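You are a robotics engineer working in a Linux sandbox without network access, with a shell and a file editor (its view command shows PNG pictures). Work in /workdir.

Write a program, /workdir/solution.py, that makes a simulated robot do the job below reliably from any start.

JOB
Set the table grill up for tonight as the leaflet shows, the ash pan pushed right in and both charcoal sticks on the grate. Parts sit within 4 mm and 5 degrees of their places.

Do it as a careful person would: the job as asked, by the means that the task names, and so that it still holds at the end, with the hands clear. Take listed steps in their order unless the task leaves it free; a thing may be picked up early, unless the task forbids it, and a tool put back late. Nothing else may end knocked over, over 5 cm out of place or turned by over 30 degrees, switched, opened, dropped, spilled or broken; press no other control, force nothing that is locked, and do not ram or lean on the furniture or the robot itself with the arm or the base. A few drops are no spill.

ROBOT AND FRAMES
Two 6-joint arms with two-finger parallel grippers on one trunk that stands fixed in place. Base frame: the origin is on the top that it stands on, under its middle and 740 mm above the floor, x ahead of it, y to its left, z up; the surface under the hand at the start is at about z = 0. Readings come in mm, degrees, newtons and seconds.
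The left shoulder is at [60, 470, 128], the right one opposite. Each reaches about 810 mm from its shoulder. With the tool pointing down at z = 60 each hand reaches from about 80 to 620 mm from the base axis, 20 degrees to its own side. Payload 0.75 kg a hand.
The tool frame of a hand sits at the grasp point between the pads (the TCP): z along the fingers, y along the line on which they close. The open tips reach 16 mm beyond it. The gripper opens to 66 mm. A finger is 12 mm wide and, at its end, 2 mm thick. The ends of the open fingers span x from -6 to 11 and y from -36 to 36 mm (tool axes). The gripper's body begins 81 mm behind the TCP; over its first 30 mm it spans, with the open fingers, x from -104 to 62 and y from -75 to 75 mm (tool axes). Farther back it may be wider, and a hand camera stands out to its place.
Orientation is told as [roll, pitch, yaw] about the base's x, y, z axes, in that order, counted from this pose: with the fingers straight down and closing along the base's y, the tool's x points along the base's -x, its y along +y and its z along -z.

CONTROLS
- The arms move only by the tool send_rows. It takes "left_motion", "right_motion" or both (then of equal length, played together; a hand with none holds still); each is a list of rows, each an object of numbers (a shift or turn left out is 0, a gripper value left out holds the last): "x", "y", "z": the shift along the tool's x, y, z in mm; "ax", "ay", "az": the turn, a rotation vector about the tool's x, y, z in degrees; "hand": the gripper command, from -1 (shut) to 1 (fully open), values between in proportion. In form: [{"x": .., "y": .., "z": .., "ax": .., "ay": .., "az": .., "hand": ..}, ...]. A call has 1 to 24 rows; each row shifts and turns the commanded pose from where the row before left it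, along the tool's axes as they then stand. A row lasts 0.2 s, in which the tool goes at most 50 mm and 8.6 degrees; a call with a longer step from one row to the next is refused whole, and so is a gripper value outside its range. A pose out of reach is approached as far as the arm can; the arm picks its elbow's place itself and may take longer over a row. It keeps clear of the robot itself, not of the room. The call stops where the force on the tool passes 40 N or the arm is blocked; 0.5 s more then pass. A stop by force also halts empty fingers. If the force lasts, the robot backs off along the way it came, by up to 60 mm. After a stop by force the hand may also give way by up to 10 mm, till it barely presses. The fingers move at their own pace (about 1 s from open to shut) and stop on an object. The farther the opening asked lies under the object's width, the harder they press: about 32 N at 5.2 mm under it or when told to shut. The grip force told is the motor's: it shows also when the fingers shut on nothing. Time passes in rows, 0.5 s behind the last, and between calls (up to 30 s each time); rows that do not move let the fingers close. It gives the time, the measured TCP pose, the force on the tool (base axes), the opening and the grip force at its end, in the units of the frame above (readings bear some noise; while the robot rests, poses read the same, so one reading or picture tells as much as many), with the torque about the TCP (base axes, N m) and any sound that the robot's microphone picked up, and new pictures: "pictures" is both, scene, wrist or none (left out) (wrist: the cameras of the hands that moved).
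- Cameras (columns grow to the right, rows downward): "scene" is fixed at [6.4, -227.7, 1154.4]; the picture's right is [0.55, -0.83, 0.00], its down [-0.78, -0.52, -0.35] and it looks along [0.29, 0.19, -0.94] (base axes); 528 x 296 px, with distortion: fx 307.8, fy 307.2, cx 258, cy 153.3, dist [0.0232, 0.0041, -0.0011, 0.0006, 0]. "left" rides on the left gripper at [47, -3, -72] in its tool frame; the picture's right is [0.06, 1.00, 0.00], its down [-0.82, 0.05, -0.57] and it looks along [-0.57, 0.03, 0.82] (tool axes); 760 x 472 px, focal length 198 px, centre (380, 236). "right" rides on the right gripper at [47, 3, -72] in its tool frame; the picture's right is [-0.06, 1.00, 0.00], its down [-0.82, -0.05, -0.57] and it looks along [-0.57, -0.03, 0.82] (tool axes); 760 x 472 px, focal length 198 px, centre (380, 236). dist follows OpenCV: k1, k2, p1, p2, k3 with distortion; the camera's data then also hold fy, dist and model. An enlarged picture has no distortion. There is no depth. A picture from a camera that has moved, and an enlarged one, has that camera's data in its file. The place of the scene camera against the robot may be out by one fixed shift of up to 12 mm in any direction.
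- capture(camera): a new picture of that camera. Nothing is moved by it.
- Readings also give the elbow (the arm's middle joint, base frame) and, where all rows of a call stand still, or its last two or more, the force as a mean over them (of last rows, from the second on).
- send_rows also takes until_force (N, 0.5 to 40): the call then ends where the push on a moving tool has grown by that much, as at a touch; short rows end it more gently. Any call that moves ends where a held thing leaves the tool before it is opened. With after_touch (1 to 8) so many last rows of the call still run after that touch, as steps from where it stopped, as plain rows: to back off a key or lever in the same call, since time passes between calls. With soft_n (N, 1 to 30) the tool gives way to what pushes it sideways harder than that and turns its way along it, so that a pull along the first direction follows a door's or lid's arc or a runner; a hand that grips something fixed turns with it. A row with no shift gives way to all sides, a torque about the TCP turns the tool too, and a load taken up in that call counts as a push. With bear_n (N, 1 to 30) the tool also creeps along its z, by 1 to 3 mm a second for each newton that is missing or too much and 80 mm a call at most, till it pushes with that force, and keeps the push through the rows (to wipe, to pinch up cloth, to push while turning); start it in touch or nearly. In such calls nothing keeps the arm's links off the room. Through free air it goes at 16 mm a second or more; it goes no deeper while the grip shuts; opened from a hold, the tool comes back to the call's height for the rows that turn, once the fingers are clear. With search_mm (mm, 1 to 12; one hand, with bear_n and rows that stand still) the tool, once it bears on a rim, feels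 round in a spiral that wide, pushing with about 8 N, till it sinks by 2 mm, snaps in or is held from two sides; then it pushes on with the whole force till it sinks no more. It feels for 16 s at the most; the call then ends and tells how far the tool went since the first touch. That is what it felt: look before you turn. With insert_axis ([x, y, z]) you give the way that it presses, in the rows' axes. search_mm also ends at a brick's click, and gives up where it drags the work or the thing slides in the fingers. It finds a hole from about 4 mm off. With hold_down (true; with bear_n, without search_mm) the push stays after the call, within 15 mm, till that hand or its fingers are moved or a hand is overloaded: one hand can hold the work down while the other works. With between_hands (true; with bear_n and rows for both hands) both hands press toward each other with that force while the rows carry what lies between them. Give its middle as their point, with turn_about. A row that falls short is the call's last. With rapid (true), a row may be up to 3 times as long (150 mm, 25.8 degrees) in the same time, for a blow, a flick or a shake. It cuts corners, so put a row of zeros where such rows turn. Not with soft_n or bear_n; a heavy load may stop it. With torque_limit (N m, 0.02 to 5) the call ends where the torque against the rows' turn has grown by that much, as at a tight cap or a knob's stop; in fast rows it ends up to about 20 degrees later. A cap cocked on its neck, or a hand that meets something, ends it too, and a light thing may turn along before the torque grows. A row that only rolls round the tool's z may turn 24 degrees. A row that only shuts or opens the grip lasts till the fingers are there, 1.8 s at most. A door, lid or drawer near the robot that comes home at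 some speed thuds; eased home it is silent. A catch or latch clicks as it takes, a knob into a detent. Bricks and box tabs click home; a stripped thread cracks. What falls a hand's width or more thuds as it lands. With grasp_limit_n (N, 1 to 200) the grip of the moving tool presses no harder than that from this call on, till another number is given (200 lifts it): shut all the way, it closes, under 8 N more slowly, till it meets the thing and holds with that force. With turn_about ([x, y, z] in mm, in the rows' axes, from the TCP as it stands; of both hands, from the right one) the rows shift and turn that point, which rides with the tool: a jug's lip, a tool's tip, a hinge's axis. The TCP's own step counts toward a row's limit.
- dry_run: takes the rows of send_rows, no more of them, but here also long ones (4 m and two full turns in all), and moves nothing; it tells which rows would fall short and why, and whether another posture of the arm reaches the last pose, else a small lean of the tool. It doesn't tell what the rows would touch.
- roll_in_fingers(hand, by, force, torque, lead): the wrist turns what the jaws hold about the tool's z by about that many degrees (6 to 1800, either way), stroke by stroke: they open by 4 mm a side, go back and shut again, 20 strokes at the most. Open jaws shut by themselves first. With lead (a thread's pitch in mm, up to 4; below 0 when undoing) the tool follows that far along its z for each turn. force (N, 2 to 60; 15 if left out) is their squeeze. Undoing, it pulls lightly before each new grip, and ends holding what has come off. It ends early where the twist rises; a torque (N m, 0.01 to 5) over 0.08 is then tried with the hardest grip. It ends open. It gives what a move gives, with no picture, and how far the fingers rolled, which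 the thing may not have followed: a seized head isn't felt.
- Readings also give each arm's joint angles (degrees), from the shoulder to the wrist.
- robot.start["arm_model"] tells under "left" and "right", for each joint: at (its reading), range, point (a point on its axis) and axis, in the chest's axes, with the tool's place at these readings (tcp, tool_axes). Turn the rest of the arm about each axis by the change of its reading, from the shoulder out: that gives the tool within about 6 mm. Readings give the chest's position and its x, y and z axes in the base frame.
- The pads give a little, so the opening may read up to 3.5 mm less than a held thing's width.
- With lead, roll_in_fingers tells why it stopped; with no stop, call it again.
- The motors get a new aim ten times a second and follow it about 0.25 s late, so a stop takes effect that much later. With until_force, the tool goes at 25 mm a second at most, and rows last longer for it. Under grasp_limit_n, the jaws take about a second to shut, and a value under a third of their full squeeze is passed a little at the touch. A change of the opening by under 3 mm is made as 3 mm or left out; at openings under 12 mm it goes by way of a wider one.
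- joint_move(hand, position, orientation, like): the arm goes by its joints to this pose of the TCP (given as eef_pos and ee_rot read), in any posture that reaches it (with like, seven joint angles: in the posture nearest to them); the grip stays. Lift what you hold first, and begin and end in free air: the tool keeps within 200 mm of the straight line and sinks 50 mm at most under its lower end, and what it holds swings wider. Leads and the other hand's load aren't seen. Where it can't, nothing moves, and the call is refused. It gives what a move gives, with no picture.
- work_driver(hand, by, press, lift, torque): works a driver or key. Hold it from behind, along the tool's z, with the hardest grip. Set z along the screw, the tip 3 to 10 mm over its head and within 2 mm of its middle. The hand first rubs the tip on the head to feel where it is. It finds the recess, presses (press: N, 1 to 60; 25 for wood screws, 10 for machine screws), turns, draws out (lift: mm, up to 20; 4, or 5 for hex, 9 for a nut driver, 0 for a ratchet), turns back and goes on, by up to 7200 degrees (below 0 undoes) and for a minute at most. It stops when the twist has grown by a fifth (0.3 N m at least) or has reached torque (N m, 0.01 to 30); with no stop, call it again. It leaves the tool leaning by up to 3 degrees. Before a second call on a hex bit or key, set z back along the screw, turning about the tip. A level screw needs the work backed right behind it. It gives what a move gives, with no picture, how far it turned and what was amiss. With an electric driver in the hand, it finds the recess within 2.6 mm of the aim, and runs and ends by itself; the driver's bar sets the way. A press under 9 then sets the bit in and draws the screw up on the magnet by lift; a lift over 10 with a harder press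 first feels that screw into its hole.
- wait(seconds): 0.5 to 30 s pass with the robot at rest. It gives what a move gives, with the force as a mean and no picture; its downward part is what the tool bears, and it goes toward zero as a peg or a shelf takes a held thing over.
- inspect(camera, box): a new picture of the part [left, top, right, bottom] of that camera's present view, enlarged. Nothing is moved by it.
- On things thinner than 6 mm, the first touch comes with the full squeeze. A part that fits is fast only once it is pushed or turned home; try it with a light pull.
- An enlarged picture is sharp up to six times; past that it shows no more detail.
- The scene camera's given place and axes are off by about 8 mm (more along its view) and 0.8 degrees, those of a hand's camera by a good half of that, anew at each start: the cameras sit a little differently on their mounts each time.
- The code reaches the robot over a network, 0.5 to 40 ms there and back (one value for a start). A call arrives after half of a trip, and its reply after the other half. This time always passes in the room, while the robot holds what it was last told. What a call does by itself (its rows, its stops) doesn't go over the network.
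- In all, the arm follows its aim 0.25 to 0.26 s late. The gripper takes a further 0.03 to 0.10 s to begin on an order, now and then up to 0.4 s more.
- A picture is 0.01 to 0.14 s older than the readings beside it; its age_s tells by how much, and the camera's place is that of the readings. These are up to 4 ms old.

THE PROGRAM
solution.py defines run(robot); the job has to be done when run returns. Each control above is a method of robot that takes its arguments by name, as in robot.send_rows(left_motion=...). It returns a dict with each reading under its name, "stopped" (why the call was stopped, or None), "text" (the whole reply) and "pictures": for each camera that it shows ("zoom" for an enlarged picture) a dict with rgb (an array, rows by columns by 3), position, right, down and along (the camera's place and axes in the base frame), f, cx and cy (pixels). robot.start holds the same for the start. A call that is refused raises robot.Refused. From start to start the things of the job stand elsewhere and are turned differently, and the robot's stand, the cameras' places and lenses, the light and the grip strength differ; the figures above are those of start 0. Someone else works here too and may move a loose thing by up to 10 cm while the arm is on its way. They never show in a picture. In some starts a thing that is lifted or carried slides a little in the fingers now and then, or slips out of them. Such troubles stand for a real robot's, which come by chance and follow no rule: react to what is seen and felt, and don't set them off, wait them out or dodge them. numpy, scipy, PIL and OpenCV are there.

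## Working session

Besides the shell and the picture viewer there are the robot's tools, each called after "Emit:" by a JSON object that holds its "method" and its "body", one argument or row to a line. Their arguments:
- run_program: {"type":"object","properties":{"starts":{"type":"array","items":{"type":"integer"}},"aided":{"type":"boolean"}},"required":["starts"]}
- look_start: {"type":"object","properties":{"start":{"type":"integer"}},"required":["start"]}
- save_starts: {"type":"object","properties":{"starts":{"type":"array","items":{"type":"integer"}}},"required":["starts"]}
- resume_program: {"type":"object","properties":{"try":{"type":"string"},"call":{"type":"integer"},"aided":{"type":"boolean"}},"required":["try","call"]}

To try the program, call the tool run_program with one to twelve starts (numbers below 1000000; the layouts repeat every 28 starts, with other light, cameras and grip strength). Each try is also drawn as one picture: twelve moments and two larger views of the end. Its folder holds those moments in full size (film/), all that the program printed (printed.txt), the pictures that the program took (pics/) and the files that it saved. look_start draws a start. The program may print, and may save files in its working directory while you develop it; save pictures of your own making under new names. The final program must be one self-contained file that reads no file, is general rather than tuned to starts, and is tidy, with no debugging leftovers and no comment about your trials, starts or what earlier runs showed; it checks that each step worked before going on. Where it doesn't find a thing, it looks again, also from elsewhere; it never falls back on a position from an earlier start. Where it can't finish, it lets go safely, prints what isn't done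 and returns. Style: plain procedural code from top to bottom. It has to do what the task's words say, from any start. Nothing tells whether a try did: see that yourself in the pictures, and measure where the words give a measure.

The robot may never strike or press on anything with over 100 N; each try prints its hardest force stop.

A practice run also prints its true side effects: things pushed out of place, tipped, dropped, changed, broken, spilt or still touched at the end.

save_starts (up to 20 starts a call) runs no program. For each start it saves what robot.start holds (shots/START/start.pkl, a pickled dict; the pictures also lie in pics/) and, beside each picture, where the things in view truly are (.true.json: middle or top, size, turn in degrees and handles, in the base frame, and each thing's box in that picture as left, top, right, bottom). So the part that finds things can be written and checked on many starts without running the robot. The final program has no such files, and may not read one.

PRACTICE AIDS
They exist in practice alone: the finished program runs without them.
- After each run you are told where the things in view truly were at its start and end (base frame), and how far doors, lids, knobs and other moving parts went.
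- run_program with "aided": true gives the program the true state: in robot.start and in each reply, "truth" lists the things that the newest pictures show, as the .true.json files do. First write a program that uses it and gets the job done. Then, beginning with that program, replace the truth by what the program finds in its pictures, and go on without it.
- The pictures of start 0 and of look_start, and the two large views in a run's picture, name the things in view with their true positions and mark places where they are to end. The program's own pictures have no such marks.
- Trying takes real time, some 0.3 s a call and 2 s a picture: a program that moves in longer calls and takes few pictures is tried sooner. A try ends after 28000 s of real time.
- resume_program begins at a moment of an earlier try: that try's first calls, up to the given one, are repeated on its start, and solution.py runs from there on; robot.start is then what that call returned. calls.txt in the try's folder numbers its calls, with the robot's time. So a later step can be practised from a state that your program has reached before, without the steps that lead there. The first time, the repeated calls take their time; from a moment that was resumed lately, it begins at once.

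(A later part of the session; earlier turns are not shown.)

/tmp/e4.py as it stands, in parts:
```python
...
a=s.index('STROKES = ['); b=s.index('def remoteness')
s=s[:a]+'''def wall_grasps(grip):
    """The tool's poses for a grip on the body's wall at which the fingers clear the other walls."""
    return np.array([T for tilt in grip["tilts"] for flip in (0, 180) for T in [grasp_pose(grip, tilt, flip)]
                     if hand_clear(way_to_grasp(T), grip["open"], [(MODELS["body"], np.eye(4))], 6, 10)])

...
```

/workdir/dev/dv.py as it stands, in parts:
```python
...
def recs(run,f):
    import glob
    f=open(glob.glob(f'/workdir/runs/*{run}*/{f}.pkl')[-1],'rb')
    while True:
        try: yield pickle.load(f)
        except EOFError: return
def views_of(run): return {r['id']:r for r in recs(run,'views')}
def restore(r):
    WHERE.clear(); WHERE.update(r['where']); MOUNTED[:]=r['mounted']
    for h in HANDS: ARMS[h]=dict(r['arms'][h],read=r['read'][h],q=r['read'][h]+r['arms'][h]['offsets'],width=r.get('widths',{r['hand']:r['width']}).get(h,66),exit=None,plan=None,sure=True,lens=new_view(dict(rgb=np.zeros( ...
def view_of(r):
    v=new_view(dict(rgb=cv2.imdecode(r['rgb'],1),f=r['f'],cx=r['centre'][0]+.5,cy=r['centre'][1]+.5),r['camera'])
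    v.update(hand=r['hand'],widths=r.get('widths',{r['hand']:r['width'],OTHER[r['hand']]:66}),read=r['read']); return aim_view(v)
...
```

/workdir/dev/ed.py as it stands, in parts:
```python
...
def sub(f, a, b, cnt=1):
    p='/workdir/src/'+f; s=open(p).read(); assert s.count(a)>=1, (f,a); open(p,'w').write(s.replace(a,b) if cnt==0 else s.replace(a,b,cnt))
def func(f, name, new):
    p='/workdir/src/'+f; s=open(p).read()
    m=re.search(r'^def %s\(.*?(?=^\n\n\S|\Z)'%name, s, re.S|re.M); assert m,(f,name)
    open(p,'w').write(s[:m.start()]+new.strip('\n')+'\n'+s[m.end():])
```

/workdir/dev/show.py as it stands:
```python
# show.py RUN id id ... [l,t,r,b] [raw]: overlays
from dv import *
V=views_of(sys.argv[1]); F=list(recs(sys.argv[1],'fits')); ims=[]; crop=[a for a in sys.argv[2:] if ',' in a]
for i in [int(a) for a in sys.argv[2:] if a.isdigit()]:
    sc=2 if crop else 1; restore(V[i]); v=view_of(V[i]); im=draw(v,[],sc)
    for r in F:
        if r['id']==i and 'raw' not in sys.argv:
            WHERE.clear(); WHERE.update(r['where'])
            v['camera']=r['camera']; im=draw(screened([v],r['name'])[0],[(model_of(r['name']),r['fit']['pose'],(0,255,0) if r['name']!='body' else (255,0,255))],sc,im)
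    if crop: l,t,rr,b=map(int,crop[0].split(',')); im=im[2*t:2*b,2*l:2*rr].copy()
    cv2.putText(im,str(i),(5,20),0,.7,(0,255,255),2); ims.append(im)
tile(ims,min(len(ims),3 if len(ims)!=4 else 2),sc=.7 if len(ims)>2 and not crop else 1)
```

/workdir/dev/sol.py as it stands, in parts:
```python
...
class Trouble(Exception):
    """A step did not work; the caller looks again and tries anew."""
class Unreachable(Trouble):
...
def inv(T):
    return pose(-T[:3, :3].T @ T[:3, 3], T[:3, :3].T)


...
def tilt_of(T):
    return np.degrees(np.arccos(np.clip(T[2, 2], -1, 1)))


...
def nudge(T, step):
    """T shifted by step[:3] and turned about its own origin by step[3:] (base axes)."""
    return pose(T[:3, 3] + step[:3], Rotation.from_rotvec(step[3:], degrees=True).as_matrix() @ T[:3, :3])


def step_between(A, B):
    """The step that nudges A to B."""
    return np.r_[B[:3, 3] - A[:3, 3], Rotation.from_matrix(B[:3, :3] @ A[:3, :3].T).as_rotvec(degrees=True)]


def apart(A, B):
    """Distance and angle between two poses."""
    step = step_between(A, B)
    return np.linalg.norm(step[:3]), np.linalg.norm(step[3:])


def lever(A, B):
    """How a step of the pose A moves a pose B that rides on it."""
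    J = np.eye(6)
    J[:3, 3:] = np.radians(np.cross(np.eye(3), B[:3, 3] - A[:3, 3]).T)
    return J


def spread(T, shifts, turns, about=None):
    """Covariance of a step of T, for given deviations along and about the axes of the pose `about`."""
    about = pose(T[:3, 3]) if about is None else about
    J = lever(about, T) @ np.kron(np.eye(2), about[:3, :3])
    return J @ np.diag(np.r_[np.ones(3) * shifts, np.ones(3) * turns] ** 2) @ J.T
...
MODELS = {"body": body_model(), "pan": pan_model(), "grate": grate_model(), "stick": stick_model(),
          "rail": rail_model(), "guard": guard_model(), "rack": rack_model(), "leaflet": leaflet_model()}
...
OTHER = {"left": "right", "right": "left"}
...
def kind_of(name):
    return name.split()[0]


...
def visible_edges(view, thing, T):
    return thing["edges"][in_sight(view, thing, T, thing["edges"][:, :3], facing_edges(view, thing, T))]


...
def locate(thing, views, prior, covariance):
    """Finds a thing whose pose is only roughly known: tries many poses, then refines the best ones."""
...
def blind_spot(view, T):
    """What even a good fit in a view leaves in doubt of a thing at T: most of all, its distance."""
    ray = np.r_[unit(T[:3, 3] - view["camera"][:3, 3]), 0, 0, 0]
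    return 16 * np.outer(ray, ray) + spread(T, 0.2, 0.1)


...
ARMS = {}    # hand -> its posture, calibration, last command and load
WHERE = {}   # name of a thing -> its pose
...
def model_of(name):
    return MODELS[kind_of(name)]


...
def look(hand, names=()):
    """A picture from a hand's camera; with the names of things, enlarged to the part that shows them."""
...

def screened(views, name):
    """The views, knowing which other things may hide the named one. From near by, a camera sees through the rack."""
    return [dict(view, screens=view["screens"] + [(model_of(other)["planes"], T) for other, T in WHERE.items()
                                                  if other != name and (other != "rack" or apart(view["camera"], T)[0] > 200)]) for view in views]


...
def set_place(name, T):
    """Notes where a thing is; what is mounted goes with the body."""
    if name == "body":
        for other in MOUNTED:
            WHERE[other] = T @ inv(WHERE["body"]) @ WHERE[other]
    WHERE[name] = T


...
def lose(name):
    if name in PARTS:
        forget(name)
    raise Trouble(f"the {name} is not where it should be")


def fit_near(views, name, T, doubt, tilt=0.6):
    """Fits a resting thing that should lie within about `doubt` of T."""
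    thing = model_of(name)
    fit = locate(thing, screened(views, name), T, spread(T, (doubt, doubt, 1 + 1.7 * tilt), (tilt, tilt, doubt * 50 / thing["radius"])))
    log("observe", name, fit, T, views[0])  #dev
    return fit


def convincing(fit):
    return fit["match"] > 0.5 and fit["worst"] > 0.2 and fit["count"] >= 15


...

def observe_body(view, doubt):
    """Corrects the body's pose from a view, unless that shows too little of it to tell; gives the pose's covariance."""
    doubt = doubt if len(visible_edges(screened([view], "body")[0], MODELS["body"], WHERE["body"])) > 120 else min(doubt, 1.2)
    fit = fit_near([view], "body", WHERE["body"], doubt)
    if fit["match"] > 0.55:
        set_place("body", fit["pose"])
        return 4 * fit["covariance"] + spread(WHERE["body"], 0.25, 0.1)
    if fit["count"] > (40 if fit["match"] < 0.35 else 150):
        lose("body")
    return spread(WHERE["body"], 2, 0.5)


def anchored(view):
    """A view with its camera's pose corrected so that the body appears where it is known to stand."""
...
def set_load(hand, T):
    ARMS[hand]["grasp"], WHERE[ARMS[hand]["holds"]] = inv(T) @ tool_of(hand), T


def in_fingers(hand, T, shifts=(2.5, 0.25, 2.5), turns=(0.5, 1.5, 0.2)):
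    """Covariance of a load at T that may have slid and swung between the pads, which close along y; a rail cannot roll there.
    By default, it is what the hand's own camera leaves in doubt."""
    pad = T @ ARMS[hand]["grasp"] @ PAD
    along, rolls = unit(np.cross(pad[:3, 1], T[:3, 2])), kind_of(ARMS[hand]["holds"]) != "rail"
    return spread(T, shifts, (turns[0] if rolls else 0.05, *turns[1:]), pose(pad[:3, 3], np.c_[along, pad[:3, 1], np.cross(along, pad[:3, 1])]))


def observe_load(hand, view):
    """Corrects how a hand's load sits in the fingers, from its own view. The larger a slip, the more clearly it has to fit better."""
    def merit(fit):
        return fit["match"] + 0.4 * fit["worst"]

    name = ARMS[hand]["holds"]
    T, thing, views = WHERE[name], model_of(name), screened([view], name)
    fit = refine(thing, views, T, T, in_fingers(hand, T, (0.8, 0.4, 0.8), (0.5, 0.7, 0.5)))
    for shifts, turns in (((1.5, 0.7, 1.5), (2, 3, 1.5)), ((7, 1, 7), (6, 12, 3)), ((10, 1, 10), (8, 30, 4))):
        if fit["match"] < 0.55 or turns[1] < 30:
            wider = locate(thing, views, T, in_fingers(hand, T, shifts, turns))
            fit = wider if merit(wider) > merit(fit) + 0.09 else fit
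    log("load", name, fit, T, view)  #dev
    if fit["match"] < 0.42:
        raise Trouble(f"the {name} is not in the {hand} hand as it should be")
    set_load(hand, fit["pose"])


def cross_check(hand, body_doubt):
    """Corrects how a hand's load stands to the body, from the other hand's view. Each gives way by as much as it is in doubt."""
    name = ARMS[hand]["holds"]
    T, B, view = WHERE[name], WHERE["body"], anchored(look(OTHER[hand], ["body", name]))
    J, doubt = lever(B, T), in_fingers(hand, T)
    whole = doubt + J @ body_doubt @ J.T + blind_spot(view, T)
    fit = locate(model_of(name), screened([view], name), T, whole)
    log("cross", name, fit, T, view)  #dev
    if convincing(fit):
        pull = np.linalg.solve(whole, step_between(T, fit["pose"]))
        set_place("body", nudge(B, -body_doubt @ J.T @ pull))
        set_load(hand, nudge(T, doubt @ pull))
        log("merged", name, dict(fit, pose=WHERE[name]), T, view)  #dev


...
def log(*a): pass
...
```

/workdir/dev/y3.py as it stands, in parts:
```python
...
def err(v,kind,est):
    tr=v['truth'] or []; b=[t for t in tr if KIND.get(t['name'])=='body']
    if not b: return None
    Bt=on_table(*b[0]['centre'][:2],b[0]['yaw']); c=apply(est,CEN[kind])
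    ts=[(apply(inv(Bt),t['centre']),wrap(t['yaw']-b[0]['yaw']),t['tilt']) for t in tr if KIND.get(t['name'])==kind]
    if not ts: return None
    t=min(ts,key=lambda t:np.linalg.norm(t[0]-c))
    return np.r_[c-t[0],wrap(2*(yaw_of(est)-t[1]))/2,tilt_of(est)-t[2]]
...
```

```bash
cd /workdir; for r in runs/025_* runs/026_*; do awk -v r=$r '$3=="cross"{ for(i=4;i<=NF;i++) if ($i ~ /\//) {split($i,a,"/"); n++; if (a[1]<=0.58||a[2]<=0.25||a[3]<15) print r,$0} } END{print r, n}' $r/log.txt; done | cut -c1-140; echo; for r in runs/025_* runs/026_*; do awk -v r=$r '$3=="load"{s=$0; sub(/.*\[/,"",s); sub(/\]/,"",s); n=split(s,a," "); d=sqrt(a[1]^2+a[2]^2+a[3]^2); t=sqrt(a[4]^2+a[5]^2+a[6]^2); if (d>5||t>4) print r,$0}' $r/log.txt; done | cut -c1-140
```

```text
runs/025_start118 17
runs/025_start126 15
runs/025_start129 15
runs/025_start131 475 t855 cross rack #133 0.74/0.24/475 [ 1.4  0.7 -1.6  0.2  0.3 -0.1]
runs/025_start131 482 t862 cross rack #135 0.80/0.17/470 [-1.3 -0.7 -0.3  0.2 -0.2 -0.1]
runs/025_start131 489 t869 cross rack #137 0.79/0.17/427 [-1.3 -0.6  0.  -0.2 -0.  -0.1]
runs/025_start131 17
runs/025_start135 10
runs/025_start138 610 t1018 cross rack #177 0.76/0.21/440 [-3.  -0.4  2.4  0.5  0.2  0. ]
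runs/025_start138 694 t1198 cross rack #208 0.77/0.23/421 [ 1.3 -0.6 -2.   0.1 -0.3 -0.1]
runs/025_start138 30
runs/025_start143 10
runs/025_start148 14
runs/026_start118 398 t767 cross rack #117 0.60/0.18/419 [ 3.   9.4 -2.1  1.8  0.8 -0.2]
runs/026_start118 19
runs/026_start135 429 t788 cross guard #119 0.21/0.05/260 [-10.1  -1.3  -5.1  -0.7   1.4   0.4]
runs/026_start135 437 t796 cross guard #121 0.25/0.11/260 [-6.8 -2.4  1.  -0.6  3.   0.2]
runs/026_start135 15
runs/026_start138 491 t868 cross rack #133 0.75/0.25/445 [ 0.5 -0.8 -1.4 -0.1  0.4  0.1]
runs/026_start138 496 t873 cross rack #135 0.73/0.25/424 [-0.8 -2.8  0.5  0.3  0.4  0.1]
runs/026_start138 506 t884 cross rack #139 0.75/0.21/420 [-1.1  0.3  0.5 -0.3  0.5 -0. ]
runs/026_start138 15
runs/026_start140 555 t1009 cross rack #159 0.74/0.20/398 [0.8 0.4 0.9 0.1 0.4 0. ]
runs/026_start140 560 t1014 cross rack #161 0.71/0.20/424 [-1.7 -0.2  1.  -0.3  0.3  0.2]
runs/026_start140 566 t1020 cross rack #163 0.71/0.12/421 [-0.4 -0.5  0.2  0.1  0.4  0.2]
runs/026_start140 19
runs/026_start142 623 t1080 cross rack #181 0.74/0.12/469 [ 2.6  0.1  0.2 -0.8  0.2 -0. ]
runs/026_start142 628 t1085 cross rack #183 0.78/0.21/420 [ 2.  -3.9 -1.2 -0.   0.1 -0. ]
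runs/026_start142 631 t1089 cross rack #185 0.75/0.22/470 [ 2.3  1.1  3.4  0.6 -0.  -0.1]
runs/026_start142 636 t1094 cross rack #187 0.76/0.19/454 [ 1.6  1.1 -1.3  0.2 -0.1 -0.2]
runs/026_start142 639 t1097 cross rack #189 0.78/0.23/439 [ 1.5  0.3 -1.   0.6  0.2  0.1]
runs/026_start142 646 t1104 cross rack #191 0.74/0.14/399 [ 1.5 -1.7 -0.7  0.3 -0.   0. ]
runs/026_start142 649 t1108 cross rack #193 0.75/0.19/470 [ 1.4  0.6  2.5  0.4  0.  -0.1]
runs/026_start142 655 t1114 cross rack #195 0.74/0.09/452 [ 0.6 -0.1 -0.5  0.5 -0.1 -0. ]
runs/026_start142 27
runs/026_start143 15
runs/026_start148 22
runs/026_start157 17
runs/026_start162 17
runs/026_start164 17

runs/025_start118 62 t189 load pan #20 0.76/0.73/108 [-1.6 -1.4 -4.3 -0.3  4.1 -0.3]
runs/025_start118 109 t265 load pan #32 0.74/0.56/79 [ 0.4 -1.3 -7.7 -6.4 -0.  -0.3]
runs/025_start118 116 t272 load pan #34 0.77/0.65/85 [-0.1 -0.8 -4.7 -4.1  1.1 -0.1]
runs/025_start129 58 t174 load rail 1 #21 0.94/0.91/99 [-3.7 -0.5  4.1 -0.   1.2  0.1]
runs/025_start129 146 t313 load grate #44 0.77/0.55/493 [ 0.1 -0.1 -5.8 -0.5  0.3  0.1]
runs/025_start131 84 t205 load pan #26 0.83/0.73/184 [-1.4 -0.3 -4.8 -0.4  4.  -0.3]
runs/025_start131 271 t499 load rail 1 #73 0.93/0.92/108 [ 1.2  0.3 -5.1 -0.   3.3  0. ]
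runs/025_start131 276 t519 load rail 1 #74 0.94/0.92/105 [-0.7 -0.7  7.2 -0.  -4.  -0.2]
runs/025_start131 328 t593 load rail 2 #89 0.88/0.80/119 [-7.9 -0.2 -5.6 -0.  -0.3 -0. ]
runs/025_start131 333 t613 load rail 2 #90 0.90/0.88/113 [ 9.8 -0.2  6.3 -0.   0.9 -0.1]
runs/025_start131 342 t627 load rail 2 #92 0.92/0.91/112 [ 4.7  0.1  3.2 -0.   0.2  0. ]
runs/025_start131 358 t643 load rail 2 #98 0.92/0.91/114 [ 4.5  0.1  3.5 -0.   0.8  0. ]
runs/025_start135 60 t181 load pan #20 0.78/0.63/236 [-1.   0.4 -5.3  0.4  4.7  0. ]
runs/025_start135 264 t484 load rail 1 #72 0.89/0.81/101 [-2.5 -0.3 -4.8  0.  -1.9 -0.4]
runs/025_start135 268 t499 load rail 1 #73 0.89/0.82/105 [ 3.3 -0.3 -5.6  0.  -1.6 -0.1]
runs/025_start135 286 t521 load rail 1 #78 0.86/0.79/97 [-1.6 -0.4 -5.  -0.  -3.2  0.3]
runs/025_start135 407 t722 load guard #111 0.88/0.88/134 [-1.1 -1.  -5.4 -0.5  0.2  0. ]
runs/025_start138 152 t344 load pan #49 0.68/0.64/51 [ 1.6 -2.7 -4.  -4.8 -1.3 -1. ]
runs/025_start138 154 t346 load pan #50 0.71/0.56/64 [  1.5  -5.9 -23.  -23.5  -0.9  -1.2]
runs/025_start138 160 t353 load pan #51 0.80/0.66/63 [-0.6 -1.6 10.7 12.2 -0.   0.6]
runs/025_start138 318 t586 load rail 1 #89 0.90/0.76/101 [-1.   0.3 -9.4  0.   2.1 -0.3]
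runs/025_start138 383 t688 load rail 2 #107 0.89/0.86/97 [ 5.   0.1 -4.1 -0.   3.3 -0.1]
runs/025_start138 387 t701 load rail 2 #108 0.93/0.90/97 [ 0.1 -0.5  5.9  0.  -3.1 -0.2]
runs/025_start138 454 t809 load guard #125 0.92/0.92/68 [-1.1  4.3  7.5  6.3  3.9  1. ]
runs/025_start138 464 t826 load guard #128 0.82/0.82/104 [ 0.4 -4.1  1.6 -5.5 -1.3 -1. ]
runs/025_start138 467 t830 load guard #130 0.92/0.92/68 [-1.6  2.8  4.9  4.3  4.2  0.9]
runs/025_start138 474 t836 load guard #132 0.93/0.93/68 [-2.1  0.8  5.   0.6  3.5 -0.2]
runs/025_start138 481 t843 load guard #134 0.89/0.89/66 [-2.1  1.   4.9  1.   4.1 -0.1]
runs/025_start138 490 t852 load guard #138 0.91/0.91/67 [-2.6  0.2  1.3  0.4  4.1 -0.3]
runs/025_start138 503 t864 load guard #144 0.85/0.78/67 [-2.8  0.   1.2 -0.   4.8  0.1]
runs/025_start138 515 t876 load guard #148 0.87/0.79/72 [-6.3 -0.2 -0.1 -0.3  5.   0.2]
runs/025_start138 522 t882 load guard #150 0.87/0.82/65 [-5.6  1.2  1.8  1.7  4.2 -0.5]
runs/025_start138 525 t885 load guard #152 0.87/0.87/65 [-2.7  0.1  1.2 -0.2  4.2 -0.3]
runs/025_start138 535 t894 load guard #156 0.87/0.88/104 [-0.2 -3.3 -7.6 -5.1 -0.6 -1. ]
runs/025_start138 542 t901 load guard #158 0.90/0.90/104 [ 0.2 -0.6 -5.3 -0.7  0.2  0. ]
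runs/025_start143 792 t1450 load rack #223 0.62/0.56/421 [-0.3  1.6 -2.3  5.6 -0.2  0.2]
runs/025_start143 910 t1719 load rack #263 0.66/0.58/427 [-0.2  1.8 -3.9  7.7  0.4  0.3]
runs/025_start148 59 t173 load rail 2 #20 0.87/0.86/101 [ 5.   0.1 -4.4 -0.  -0.5 -0.2]
runs/025_start148 280 t542 load pan #75 0.77/0.73/193 [ 2.6  0.4 -4.2  0.2 -5.1 -0.2]
runs/026_start118 397 t766 load rack #116 0.62/0.59/327 [-0.1 -9.1  0.9 -0.7  0.   0.2]
runs/026_start118 463 t906 load rack #139 0.64/0.52/315 [ 0.5 -7.8 -0.3 -2.4 -0.5 -0.1]
runs/026_start118 477 t934 load rack #143 0.66/0.38/319 [ 0.3 -6.4  2.   6.4 -0.8  0.2]
runs/026_start118 531 t1048 load rack #162 0.66/0.55/321 [  0.4 -10.2  -1.3  -1.1   0.4  -0. ]
runs/026_start118 547 t1077 load rack #166 0.65/0.63/323 [-0.4 -6.9 -0.1  4.1 -1.2  0.2]
runs/026_start135 62 t181 load pan #20 0.76/0.67/188 [-1.   0.8 -4.5  0.2  4.1  0.1]
runs/026_start135 304 t568 load rail 1 #84 0.91/0.90/99 [-6.3  0.   1.  -0.  -0.6 -0. ]
runs/026_start135 338 t626 load rail 2 #94 0.87/0.85/101 [-4.8 -0.3 -3.8  0.  -3.6  0.3]
runs/026_start135 421 t758 load guard #117 0.88/0.83/180 [ 15.4   1.3   0.3   1.1 -13.7  -0.5]
runs/026_start138 272 t498 load rail 1 #73 0.87/0.81/99 [ 3.4  0.1 -9.3  0.   3.2  0.5]
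runs/026_start138 334 t604 load rail 2 #91 0.89/0.85/97 [ 4.4  0.1 -4.5 -0.   3.7  0.3]
runs/026_start138 337 t616 load rail 2 #92 0.93/0.91/96 [ 0.1 -0.5  6.4 -0.  -3.3 -0.3]
runs/026_start138 403 t722 load guard #109 0.91/0.91/70 [-1.3  3.9  6.   5.8  4.   1. ]
runs/026_start138 414 t743 load guard #112 0.86/0.86/109 [ 0.5 -3.3  0.9 -4.5 -1.4 -1. ]
runs/026_start142 467 t848 load rail 2 #136 0.89/0.75/101 [-0.  -0.1  8.4 -0.   1.5  0. ]
runs/026_start143 450 t786 load rail 2 #114 0.94/0.92/99 [-3.  -0.   4.4  0.   1.5  0. ]
runs/026_start143 489 t855 load guard #126 0.91/0.91/185 [-1.4 -0.   5.4  0.   2.8  0.1]
runs/026_start148 60 t182 load rail 2 #20 0.90/0.88/103 [ 5.8  0.2 -6.1 -0.  -1.5 -0.1]
runs/026_start148 410 t785 load rail 1 #116 0.92/0.89/107 [-5.5 -0.   3.2 -0.  -0.4 -0.1]
runs/026_start148 419 t794 load rail 1 #118 0.91/0.88/107 [-4.8  0.1  3.3  0.  -0.8  0.1]
runs/026_start148 422 t797 load rail 1 #120 0.91/0.88/107 [-4.4  0.   3.2  0.  -0.2 -0. ]
runs/026_start148 429 t803 load rail 1 #122 0.91/0.88/107 [-4.6 -0.   3.4  0.  -0.2 -0. ]
runs/026_start148 580 t1047 load rack #164 0.59/0.58/274 [-0.5  5.8 -3.2  1.6  1.1  0.1]
runs/026_start148 594 t1062 load rack #170 0.60/0.44/283 [ 1.1  3.3 -5.5  0.7 -0.8  0.4]
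runs/026_start148 597 t1065 load rack #172 0.61/0.56/273 [ 0.7  2.8 -6.2  2.2 -0.3 -0. ]
runs/026_start148 602 t1070 load rack #174 0.66/0.59/250 [-0.8  3.7 -6.9  1.4  1.5  0.1]
runs/026_start157 84 t235 load rail 2 #32 0.93/0.92/99 [-2.7  0.1 -4.3  0.  -3.  -0.2]
runs/026_start162 439 t771 load stick 2 #112 0.75/0.71/184 [ 1.2  0.3 -1.1  0.3 -4.7 -0.2]
runs/026_start162 625 t1099 load guard #169 0.86/0.70/243 [-5.1 -0.1 -9.3  0.1  1.5  0.2]
runs/026_start164 81 t201 load pan #24 0.65/0.62/223 [ 2.3 -0.4 -5.3  0.3 -4.5 -0.7]
runs/026_start164 149 t308 load grate #41 0.80/0.64/471 [ 0.2  0.3 -5.7  0.9 -0.4  0.1]
runs/026_start164 215 t417 load stick 2 #58 0.71/0.65/163 [ 1.2  0.3 -0.8  0.2 -4.5 -0.1]
```

```bash
cd /workdir/dev; cat y4.py; echo ------; cat y3.py; cat ed.py; cat score.py
```

```text
from y3 import *
import sol
def go(run,a,b):
    h=a['hand']; name=a['arms'][h]['holds']; k=kind_of(name)
    restore(b); own=view_of(a); side=view_of(b); sol.look=lambda *x: side
    bd=observe_body(own,4); observe_load(h,own); e0=err(b,k,inv(WHERE['body'])@WHERE[name]); p0=inv(WHERE['body'])@WHERE[name]
    cross_check(h,bd); p=inv(WHERE['body'])@WHERE[name]
    print(run,a['id'],b['id'],name,'own',e0,'merged',err(b,k,p),'place',step_between(np.eye(4),p),'bd',np.sqrt(np.diag(bd)),'f%.0f d%.0f'%(b['f'],apart(side['camera'],WHERE[name])[0]))
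V=views_of('024_start131')
for i in (2,3,4,5): go('024',V[1],V[i])
for run in sorted(glob.glob('/workdir/runs/023_*')):
    run=os.path.basename(run); V=views_of(run); n=0
    for i in sorted(V)[:-1]:
        a,b=V[i],V.get(i+1); h=a['hand']; name=a['arms'][h]['holds']
        if not b or not name or b['hand']==h or b['arms'][h]['holds']!=name or np.abs(a['read'][h]-b['read'][h]).max()>.5 or kind_of(name)=='pan': continue
        try: go(run[-3:],a,b)
        except Trouble as t: print(run,i,t)
------
from dv import *
import glob,os
np.set_printoptions(precision=1,suppress=True,linewidth=200)
CEN={'rail':(0,0,7),'pan':(0,-0.9,16.5),'guard':(0,0,30),'rack':(0,-34,12),'grate':(0,0,19.5),'stick':(0,0,15.6)}
def err(v,kind,est):
    tr=v['truth'] or []; b=[t for t in tr if KIND.get(t['name'])=='body']
    if not b: return None
    Bt=on_table(*b[0]['centre'][:2],b[0]['yaw']); c=apply(est,CEN[kind])
    ts=[(apply(inv(Bt),t['centre']),wrap(t['yaw']-b[0]['yaw']),t['tilt']) for t in tr if KIND.get(t['name'])==kind]
    if not ts: return None
    t=min(ts,key=lambda t:np.linalg.norm(t[0]-c))
    return np.r_[c-t[0],wrap(2*(yaw_of(est)-t[1]))/2,tilt_of(est)-t[2]]
if __name__=='__main__':
  for run in sorted(glob.glob('/workdir/runs/023_*')):
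    run=os.path.basename(run); V=views_of(run); n=0
    for i in sorted(V)[:-1]:
        a,b=V[i],V.get(i+1); h=a['hand']; name=a['arms'][h]['holds']
        if not b or not name or b['hand']==h or b['arms'][h]['holds']!=name or np.abs(a['read'][h]-b['read'][h]).max()>.5 or kind_of(name)=='pan': continue
        n+=1
        if n>5: break
        restore(b); own=view_of(a); side=view_of(b); k=kind_of(name)
        if n==1 and 0: print([t for t in b['truth']][:2])
        try:
            observe_body(own,4); e0=err(b,k,inv(WHERE['body'])@WHERE[name])
            side=anchored(side); T=WHERE[name]
            f=locate(model_of(name),screened([own,side],name),T,spread(T,3,(1.5,1.5,1)))
            print(run,i,name,'own',e0,'joint %.2f'%f['match'],err(b,k,inv(WHERE['body'])@f['pose']),np.sqrt(np.diag(f['covariance'])).round(2).tolist(),'f%.0f d%.0f'%(b['f'],apart(side['camera'],T)[0]))
        except Trouble as t: print(run,i,t)
import re
def sub(f, a, b, cnt=1):
    p='/workdir/src/'+f; s=open(p).read(); assert s.count(a)>=1, (f,a); open(p,'w').write(s.replace(a,b) if cnt==0 else s.replace(a,b,cnt))
def func(f, name, new):
    p='/workdir/src/'+f; s=open(p).read()
    m=re.search(r'^def %s\(.*?(?=^\n\n\S|\Z)'%name, s, re.S|re.M); assert m,(f,name)
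    open(p,'w').write(s[:m.start()]+new.strip('\n')+'\n'+s[m.end():])
# score.py RUNPREFIX : true end offsets from the seats, in the body's frame
from dv import *
import glob,os
np.set_printoptions(precision=1,suppress=True,linewidth=220)
WANT={'pan':[(0,-30.4,45)],'grate':[(0,0,78)],'stick':[(56,0,82),(-56,0,82)],'rail':[(0,37,124),(0,-37,124)],'guard':[(0,43.4,155)],'rack':[(0,-34,131)]}
def score(things):
    b=[t for t in things if t[0]=='body'][0]; B=on_table(*b[1][:2],b[2]); out=[]
    for k,c,yaw in things:
        if k in WANT:
            d=min((apply(inv(B),c)-w for w in WANT[k]),key=np.linalg.norm); a=wrap(yaw-b[2]); a=wrap(2*a)/2 if k in TURNS else a
            out.append('%s %.1f,%.1f,%d/%d%s'%(k[:4],*d,a,' !!' if np.linalg.norm(d)>3.2 or abs(a)>3 else ''))
    return ' | '.join(out)+(' MISSING' if len(out)!=8 else '')
if __name__=='__main__':
  for run in sorted(glob.glob('/workdir/runs/%s*'%sys.argv[1])):
    end=pickle.load(open(run+'/end.pkl','rb'))[1]
    V=list(recs(os.path.basename(run),'views'))[-1]['truth']
    end=max((end or [],V or []),key=len)
    print(run[-3:],score([(KIND[t['name']],t['centre'],t['yaw']) for t in end if t['name'] in KIND]))
```

```bash
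cd /workdir/dev; cat > e1.py <<'EOF'
from ed import *
func('60_look.py','screened','''
def screened(views, name):
    """The views, knowing which other things may hide the named one."""
    return [dict(view, screens=view["screens"] + [(model_of(other)["planes"], T) for other, T in WHERE.items() if other != name]) for view in views]
''')
func('78_observe.py','observe_body','''
def observe_body(view, doubt):
    """Corrects the body's pose from a view, unless that shows too little of it to tell; gives the pose's covariance."""
    doubt = doubt if len(visible_edges(screened([view], "body")[0], MODELS["body"], WHERE["body"])) > 120 else min(doubt, 1.2)
    fit = fit_near([view], "body", WHERE["body"], doubt)
    if fit["match"] > 0.55 and tilt_of(fit["pose"]) < 1.6:
        set_place("body", fit["pose"])
        return 4 * fit["covariance"] + spread(WHERE["body"], 0.25, 0.1)
    if fit["match"] < 0.55 and fit["count"] > (40 if fit["match"] < 0.35 else 150):
        lose("body")
    return spread(WHERE["body"], 2, 0.5)
''')
sub('78_observe.py','''            fit = wider if merit(wider) > merit(fit) + 0.09 else fit
''','''            if merit(wider) > merit(fit) + max(0.09, 0.015 * max(apart(wider["pose"], T))):
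                fit = wider
''')
func('78_observe.py','cross_check','''
def cross_check(hand, own, body_doubt):
    """Corrects how a hand's load stands to the body, from the other hand's view. Each gives way by as much as it is in doubt.
    If the load does not show where the hand's own view has it, it is searched for in both."""
    name = ARMS[hand]["holds"]
    thing, B, view = model_of(name), WHERE["body"], anchored(look(OTHER[hand], ["body", name]))
    for _ in range(3):
        T = WHERE[name]
        J, doubt = lever(B, T), in_fingers(hand, T)
        whole = doubt + J @ body_doubt @ J.T + blind_spot(view, T)
        fit = locate(thing, screened([view], name), T, whole)
        log("cross", name, fit, T, view)  #dev
        if fit["count"] < 15:
            return
        if convincing(fit) or fit["match"] > 0.65:
            pull = np.linalg.solve(whole, step_between(T, fit["pose"]))
            set_place("body", nudge(B, -body_doubt @ J.T @ pull))
            set_load(hand, nudge(T, doubt @ pull))
            log("merged", name, dict(fit, pose=WHERE[name]), T, view)  #dev
            return
        set_load(hand, locate(thing, screened([own, view], name), T, in_fingers(hand, T, (9, 1, 9), (5, 12, 3)))["pose"])
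    raise Trouble(f"the {name} is not in the {hand} hand as it should be")
''')
sub('80_handle.py','cross_check(hand, body_doubt)','cross_check(hand, view, body_doubt)',0)
EOF
cp sol.py sol_old.py; python3 e1.py; cd ..; ./mk.sh; cd dev
cat > y5.py <<'EOF'
# replay of own+side measurements against truth: y5.py kind runs...
from y3 import *
import sol
kind=sys.argv[1]; E=[]
for run in [os.path.basename(r) for p in sys.argv[2:] for r in sorted(glob.glob('/workdir/runs/%s*'%p))]:
    V=views_of(run); F=list(recs(run,'fits'))
    for n,r in enumerate(F):
        if r['tag']!='cross' or kind_of(r['name'])!=kind or (F[n-1]['tag']=='cross'): continue
        b=V[r['id']]; a=V[[x for x in F[:n] if x['tag']=='load'][-1]['id']]; h=a['hand']; name=r['name']
        old=[x for x in F[n:n+2] if x['tag']=='merged']; oldp=inv(old[0]['where']['body'])@old[0]['fit']['pose'] if old else inv(r['where']['body'])@r['prior']
        restore(a); own=view_of(a); side=view_of(b); sol.look=lambda *x: side; L=[]
        sol.log=lambda *x: L.append('%s%.2f/%.2f/%d'%(x[0][:2],x[2]['match'],x[2]['worst'],x[2]['count']))
        try:
            bd=observe_body(own,2); observe_load(h,own); e0=err(b,kind,inv(WHERE['body'])@WHERE[name])
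            cross_check(h,own,bd); e=err(b,kind,inv(WHERE['body'])@WHERE[name]); eo=err(b,kind,oldp)
            if e is None: continue
            E.append((e0,e,eo))
            if max(np.abs(e[:2]).max(),np.abs(eo[:2]).max())>1.8 or max(abs(e[2]),abs(eo[2]))>3 or abs(e[4])>2.2: print(run[-3:],a['id'],b['id'],'own',e0,'new',e,'old',eo,*L)
        except Trouble as t: print(run,a['id'],t,*L)
E=np.array(E); print(len(E),'rms own/new/old'); print(np.sqrt((E**2).mean(0)).round(2).tolist()); print(np.abs(E).max(0))
EOF
export OMP_NUM_THREADS=1 OPENBLAS_NUM_THREADS=1; (time python3 y5.py rack 026 025 > /tmp/a.txt 2>&1) & (python3 y5.py guard 026 025 > /tmp/b.txt 2>&1); wait; cat /tmp/a.txt /tmp/b.txt
```

```text
118 114 115 own [-0.  -1.8  0.  -0.1  0.5] new [ 1.9 -0.8  1.2 -0.1  0.9] old [-4.1 -1.1 -0.8  0.   0.2] ob0.79/0.79/59 lo0.63/0.63/325 an0.84/0.84/248 cr0.77/0.20/405 me0.77/0.20/405
118 116 117 own [ -4.  -14.7   1.2   0.1   0.9] new [-3.6 -5.9  1.1  0.2  0.4] old [ -5.6 -12.6   8.8   0.1   0.4] ob0.69/0.69/76 lo0.62/0.50/325 an0.70/0.39/303 cr0.67/0.25/440 me0.67/0.25/440
118 139 140 own [  0.2 -14.   -2.9   0.8   0.4] new [ 3.4 -2.  -3.3  0.9 -0.5] old [ 0.9 -6.  -0.8  0.9 -0.6] ob0.72/0.72/72 lo0.62/0.56/316 an0.77/0.65/434 cr0.72/0.43/457 me0.72/0.43/457
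118 160 161 own [ 0.2  0.   1.7  0.  -0.6] new [-1.8  1.4  1.2  0.2  0.2] old [-2.9  1.8  1.6  0.   0.1] ob0.87/0.86/57 lo0.65/0.57/318 an0.92/0.89/438 cr0.76/0.59/446 me0.76/0.59/446
118 162 163 own [ -3.5 -12.5  -0.8   0.1   0.5] new [ 0.  -3.4 -3.7 -0.1  1. ] old [-1.4 -3.7 -2.5 -0.3  1.7] ob0.72/0.72/76 lo0.65/0.50/312 an0.86/0.75/330 cr0.72/0.32/375 me0.72/0.32/375
138 130 131 own [-1.  -2.2 -0.4  0.3 -0.6] new [ 1.  -1.1 -2.2  0.4  0.3] old [-4.1 -1.6  1.   0.2 -0.4] ob0.91/0.91/50 lo0.70/0.55/323 an0.85/0.84/266 cr0.75/0.33/428 me0.75/0.33/428
138 132 133 own [-4.4 -0.1  2.6  0.9  0.3] new [-3.4 -0.8  0.   0.8  0.2] old [-2.2 -0.8 -0.7  0.7  0.2] ob0.90/0.90/27 lo0.66/0.55/325 an0.83/0.77/288 cr0.75/0.30/445 me0.75/0.30/445
140 158 159 own [-1.  -2.5  0.6 -0.3  1.4] new [-1.  -1.1  0.1 -0.1  0.8] old [-1.9 -1.5 -0.7 -0.1  0.6] ob0.81/0.81/74 lo0.72/0.68/329 an0.85/0.82/239 cr0.74/0.23/398 me0.74/0.23/398
142 178 179 own [ 0.1 -0.9 -1.6 -0.3  0.2] new [-0.1 -1.1 -1.  -0.1  0.2] old [-3.2  0.3  1.3 -0.3  0.3] ob0.88/0.86/43 lo0.61/0.40/329 an0.87/0.77/506 cr0.71/0.26/464 me0.71/0.26/464
142 180 181 own [-2.8 -1.1 -1.2 -1.   0. ] new [-1.7 -0.   0.7 -0.9 -0.4] old [-2.8 -1.1 -1.5 -0.7 -0.6] ob0.91/0.91/36 lo0.62/0.57/329 an0.87/0.78/498 cr0.73/0.10/485 me0.73/0.10/485
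142 186 187 own [-0.5 -0.8 -0.7 -0.3  0.3] new [-0.3 -0.7 -0.3 -0.2  0.1] old [-0.9 -2.1  0.3  0.2  0.1] ob0.79/0.64/36 lo0.61/0.45/330 an0.89/0.83/488 cr0.76/0.15/447 me0.76/0.15/447
142 192 193 own [-2.3 -1.2 -0.2  0.  -0.7] new [-1.9 -0.1 -0.1 -0.  -0.4] old [-1.7 -1.4 -3.8  0.  -0.5] ob0.95/0.94/38 lo0.66/0.67/331 an0.88/0.77/500 cr0.75/0.19/470 me0.75/0.19/470
143 140 141 own [ 1.1 -0.  -1.4 -0.3 -0.6] new [ 0.8 -0.5  0.4 -0.3  0.3] old [ 1.7 -2.6 -2.9 -0.   0.2] ob0.75/0.74/76 lo0.63/0.41/324 an0.94/0.92/508 cr0.76/0.44/450 me0.76/0.44/450
148 162 163 own [ 0.8 -0.7 -1.1  0.2 -0.6] new [ 0.5 -1.5 -1.6 -0.1 -0.7] old [-3.2  1.1  1.6  0.  -0.4] ob0.99/0.99/4 lo0.67/0.51/269 an0.88/0.81/491 cr0.77/0.44/436 me0.77/0.44/436
148 164 165 own [-3.9  7.  -2.7 -0.1  0.8] new [-4.   0.1  1.5  0.   0.3] old [-5.3  0.1  0.2  0.1  0.2] ob0.00/0.00/0 lo0.64/0.57/272 an0.84/0.72/487 cr0.76/0.42/424 me0.76/0.42/424
148 166 167 own [-6.2  2.7  2.1 -0.1  2. ] new [-4.6 -0.   2.7 -0.1  0.4] old [-5.4 -0.2  1.1 -0.   0.4] ob0.36/0.36/17 lo0.51/0.49/222 an0.83/0.72/494 cr0.74/0.48/386 me0.74/0.48/386
148 168 169 own [-6.4  1.5  2.7  0.2  1.4] new [-5.3  0.2  0.9 -0.  -0.5] old [-5.5 -0.1  0.9  0.1 -0.5] ob0.00/0.00/0 lo0.54/0.45/221 an0.84/0.75/494 cr0.77/0.31/423 me0.77/0.31/423
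148 170 171 own [-4.3  2.9 -2.6 -0.   0.1] new [-6.2 -0.8  1.1 -0.6 -0.6] old [-3.9  1.2  0.3  0.4 -1.6] ob0.44/0.44/20 lo0.55/0.51/271 an0.85/0.79/477 cr0.65/0.59/355 me0.65/0.59/355
148 172 173 own [-3.1  3.3 -6.5 -0.1 -0.8] new [-2.3  0.4  0.8 -0.2 -0.3] old [-4.   1.2  1.6  0.1 -0.4] ob0.00/0.00/0 lo0.65/0.69/272 an0.85/0.77/476 cr0.75/0.44/421 me0.75/0.44/421
148 174 175 own [-5.2  4.2 -6.7  0.9  2.9] new [-3.3 -0.6  0.4  0.6  1. ] old [-3.4 -0.1  0.5  1.3  1. ] ob0.48/0.48/16 lo0.67/0.59/236 an0.85/0.79/512 cr0.71/0.42/371 me0.71/0.42/371
148 225 226 own [-0.1 -2.  -1.4  0.3  0.8] new [ 0.3 -1.8 -1.9  0.2  1.6] old [ 0.4 -1.8 -1.1  0.2  0.2] ob0.87/0.97/32 lo0.66/0.52/286 an0.88/0.85/449 cr0.76/0.43/429 me0.76/0.43/429
157 140 141 own [ 0.7 -0.2 -0.   0.2  0.7] new [ 0.6 -0.3  0.4  0.1  0.3] old [2.2 0.2 1.5 0.3 0.3] ob0.89/0.89/59 lo0.67/0.66/334 an0.84/0.79/516 cr0.78/0.52/439 me0.78/0.52/439
138 174 175 own [ 7.7 -0.8 -0.9  0.  -0.8] new [ 5.4 -2.1 -4.6  0.1  0.1] old [ 5.2 -2.1 -4.5  0.1  0.1] ob0.73/0.57/47 lo0.71/0.54/322 an0.87/0.85/534 cr0.75/0.25/463 me0.75/0.25/463
138 176 177 own [ 5.5 -1.3 -5.5  0.9  0.1] new [ 4.7 -2.3 -4.9  0.9 -0.5] old [ 4.6 -2.3 -4.8  0.9 -0.5] ob0.92/0.92/39 lo0.70/0.55/322 an0.85/0.83/538 cr0.76/0.24/440 me0.76/0.24/440
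138 178 179 own [ 2.  -0.7  0.1  0.8  0.9] new [ 2.7 -1.1 -1.1  0.7  1.2] old [ 2.7 -1.1 -1.1  0.7  1.2] ob0.97/0.96/42 lo0.66/0.57/322 an0.88/0.86/529 cr0.76/0.62/407 me0.76/0.62/407
148 221 222 own [ 0.1  0.2 -1.6  0.7  0.2] new [-0.7 -1.4 -3.2  0.8  0.2] old [-1.3 -1.4 -2.9  0.8  0.3] ob0.99/0.99/4 lo0.65/0.50/271 an0.84/0.80/351 cr0.74/0.29/467 me0.74/0.29/467
79 rms own/new/old
[[2.12, 3.03, 1.79, 0.44, 0.71], [1.8, 1.17, 1.36, 0.43, 0.51], [2.1, 1.88, 1.67, 0.44, 0.48]]
[[ 7.7 14.7  6.7  1.1  2.9]
 [ 6.2  5.9  4.9  1.   1.7]
 [ 5.6 12.6  8.8  1.3  1.7]]
135 118 119 own [  7.4   0.7  -2.9   0.  -13.7] new [ 0.3 -0.7  0.2  0.2  0.2] old [  7.3   1.2  -2.9   0.  -13.8] ob0.88/0.89/100 lo0.81/0.71/179 an0.71/0.56/540 cr0.22/0.04/261 cr0.85/0.77/228 me0.85/0.77/228
135 120 121 own [  6.6   1.2  -4.2  -0.1 -10.6] new [ 0.2 -0.4  0.4  0.   0.6] old [ 7.2  1.2 -4.3 -0.1 -8.3] ob0.93/0.91/143 lo0.77/0.67/181 an0.76/0.74/474 cr0.25/0.14/259 cr0.84/0.51/249 me0.84/0.51/249
138 110 111 own [ 1.8  0.6  7.8  1.3 -6.1] new [ 3.1  0.7 -3.8  1.1 -3. ] old [ 3.2  1.  -4.   1.1 -2.8] ob0.96/0.92/130 lo0.93/0.93/70 an0.89/0.86/709 cr0.73/0.63/350 me0.73/0.63/350
140 144 145 own [-0.9 -0.9 -0.6  0.1 -0.6] new [-0.7 -1.9  0.2  0.1  0.8] old [-0.7 -1.9  0.1  0.1  0.8] ob0.88/0.85/152 lo0.85/0.85/161 an0.89/0.84/512 cr0.89/0.82/392 me0.89/0.82/392
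118 132 133 own [ 1.9 -1.5 -1.5  0.   0.4] new [ 0.2 -1.9  0.8 -0.   0.8] old [ 0.1 -1.3  0.4 -0.3  0.8] ob0.88/0.66/259 lo0.87/0.89/130 an0.90/0.88/588 cr0.82/0.79/393 me0.82/0.79/393
135 109 110 own [-0.9  1.8 -0.1  0.  -2.5] new [ 2.9  2.7  3.4 -0.2  0.3] old [ 2.9  2.6  3.3 -0.2  0.3] ob0.86/0.80/137 lo0.80/0.80/113 an0.82/0.80/610 cr0.87/0.65/245 me0.87/0.65/245
138 126 127 own [-0.2  1.3  5.5  0.8 -6.6] new [ 0.6  1.3 -3.6  1.1 -2.9] old [ 0.6  1.3 -3.5  1.1 -2.9] ob0.96/0.89/129 lo0.91/0.91/68 an0.87/0.85/643 cr0.79/0.71/361 me0.79/0.71/361
138 130 131 own [-0.5  0.6  0.3  0.9  0.1] new [-0.2  0.3  0.1  1.   0.2] old [ 0.2  2.  -2.2  1.8  3.1] ob0.91/0.87/154 lo0.84/0.84/106 an0.87/0.86/644 cr0.84/0.78/355 me0.84/0.78/355
138 134 135 own [0.3 1.5 1.1 1.  1.8] new [ 0.2  1.  -2.   0.7 -2.3] old [ 0.3  1.8 -2.5  1.  -2.5] ob0.86/0.80/120 lo0.89/0.89/67 an0.82/0.81/654 cr0.81/0.75/370 me0.81/0.75/370
138 136 137 own [-0.7  2.1 -0.7  1.5  0.6] new [-0.5  1.5 -2.   1.4 -2.1] old [-0.5  2.4 -2.2  1.7 -1.9] ob0.78/0.69/124 lo0.88/0.88/67 an0.82/0.80/661 cr0.85/0.77/361 me0.85/0.77/361
138 138 139 own [-0.8  2.4 -1.3  0.8  1.5] new [-0.4  1.8 -2.1  0.7 -1.6] old [-0.3  2.4 -2.3  0.9 -1.5] ob0.78/0.69/120 lo0.90/0.90/67 an0.80/0.75/647 cr0.83/0.74/368 me0.83/0.74/368
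138 140 141 own [-0.4  3.2 -1.4  0.7  1.3] new [-0.2  2.4 -1.8  0.5 -1.8] old [-0.1  2.9 -1.9  0.8 -2. ] ob0.76/0.67/124 lo0.91/0.91/67 an0.82/0.81/660 cr0.84/0.76/362 me0.84/0.76/362
138 144 145 own [-0.6  1.8 -0.6  1.   2. ] new [-0.4  1.3 -1.6  0.9 -1.6] old [-0.2  2.4 -2.   1.4 -1.4] ob0.73/0.63/121 lo0.84/0.72/67 an0.81/0.79/655 cr0.85/0.76/366 me0.85/0.76/366
138 146 147 own [-1.   2.9 -1.9  0.5  2.3] new [-0.7  2.5 -2.   0.5 -0.5] old [-0.5  2.8 -2.2  0.7 -0.5] ob0.76/0.67/117 lo0.82/0.54/67 an0.80/0.79/649 cr0.85/0.81/372 me0.85/0.81/372
138 148 149 own [-0.3  2.2 -1.4  1.1  4.3] new [-0.1  2.  -1.3  0.9 -0.5] old [ 0.   1.9 -1.2  1.2 -0.4] ob0.73/0.63/122 lo0.85/0.78/68 an0.82/0.80/659 cr0.86/0.83/364 me0.86/0.83/364
138 152 153 own [-0.7  1.6 -0.8  0.7  2.3] new [-0.4  1.5 -1.6  0.8 -1.6] old [-0.4  2.5 -1.9  1.1 -1.4] ob0.72/0.60/121 lo0.87/0.85/65 an0.80/0.79/662 cr0.86/0.81/366 me0.86/0.81/366
138 156 157 own [-1.1  2.3 -1.1  0.7  2.1] new [-0.8  1.9 -2.3  0.8 -0.8] old [-0.9  1.6 -0.6  0.5  1.9] ob0.70/0.58/119 lo0.72/0.74/60 an0.78/0.72/614 cr0.86/0.81/368 me0.86/0.81/368
138 160 161 own [-0.5 -0.   3.5  2.   8.1] new [-0.1  0.1 -1.9  1.4  2.8] old [-0.6 -0.5 -0.2  0.3  0.2] ob0.83/0.56/96 lo0.90/0.90/62 an0.70/0.32/633 cr0.78/0.77/355 me0.78/0.77/355
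96 rms own/new/old
[[1.35, 1.0, 1.75, 0.47, 2.35], [0.73, 0.93, 1.06, 0.45, 0.87], [1.28, 1.09, 1.24, 0.52, 1.89]]
[[ 7.4  3.2  7.8  2.  13.7]
 [ 3.1  2.7  3.8  1.4  3. ]
 [ 7.3  2.9  4.3  1.8 13.8]]
real	1m1.437s
user	1m0.746s
sys	0m0.295s
```

```bash
cd /workdir/dev; python3 show.py 026_start118 114 116
```

```text
(no output)
```

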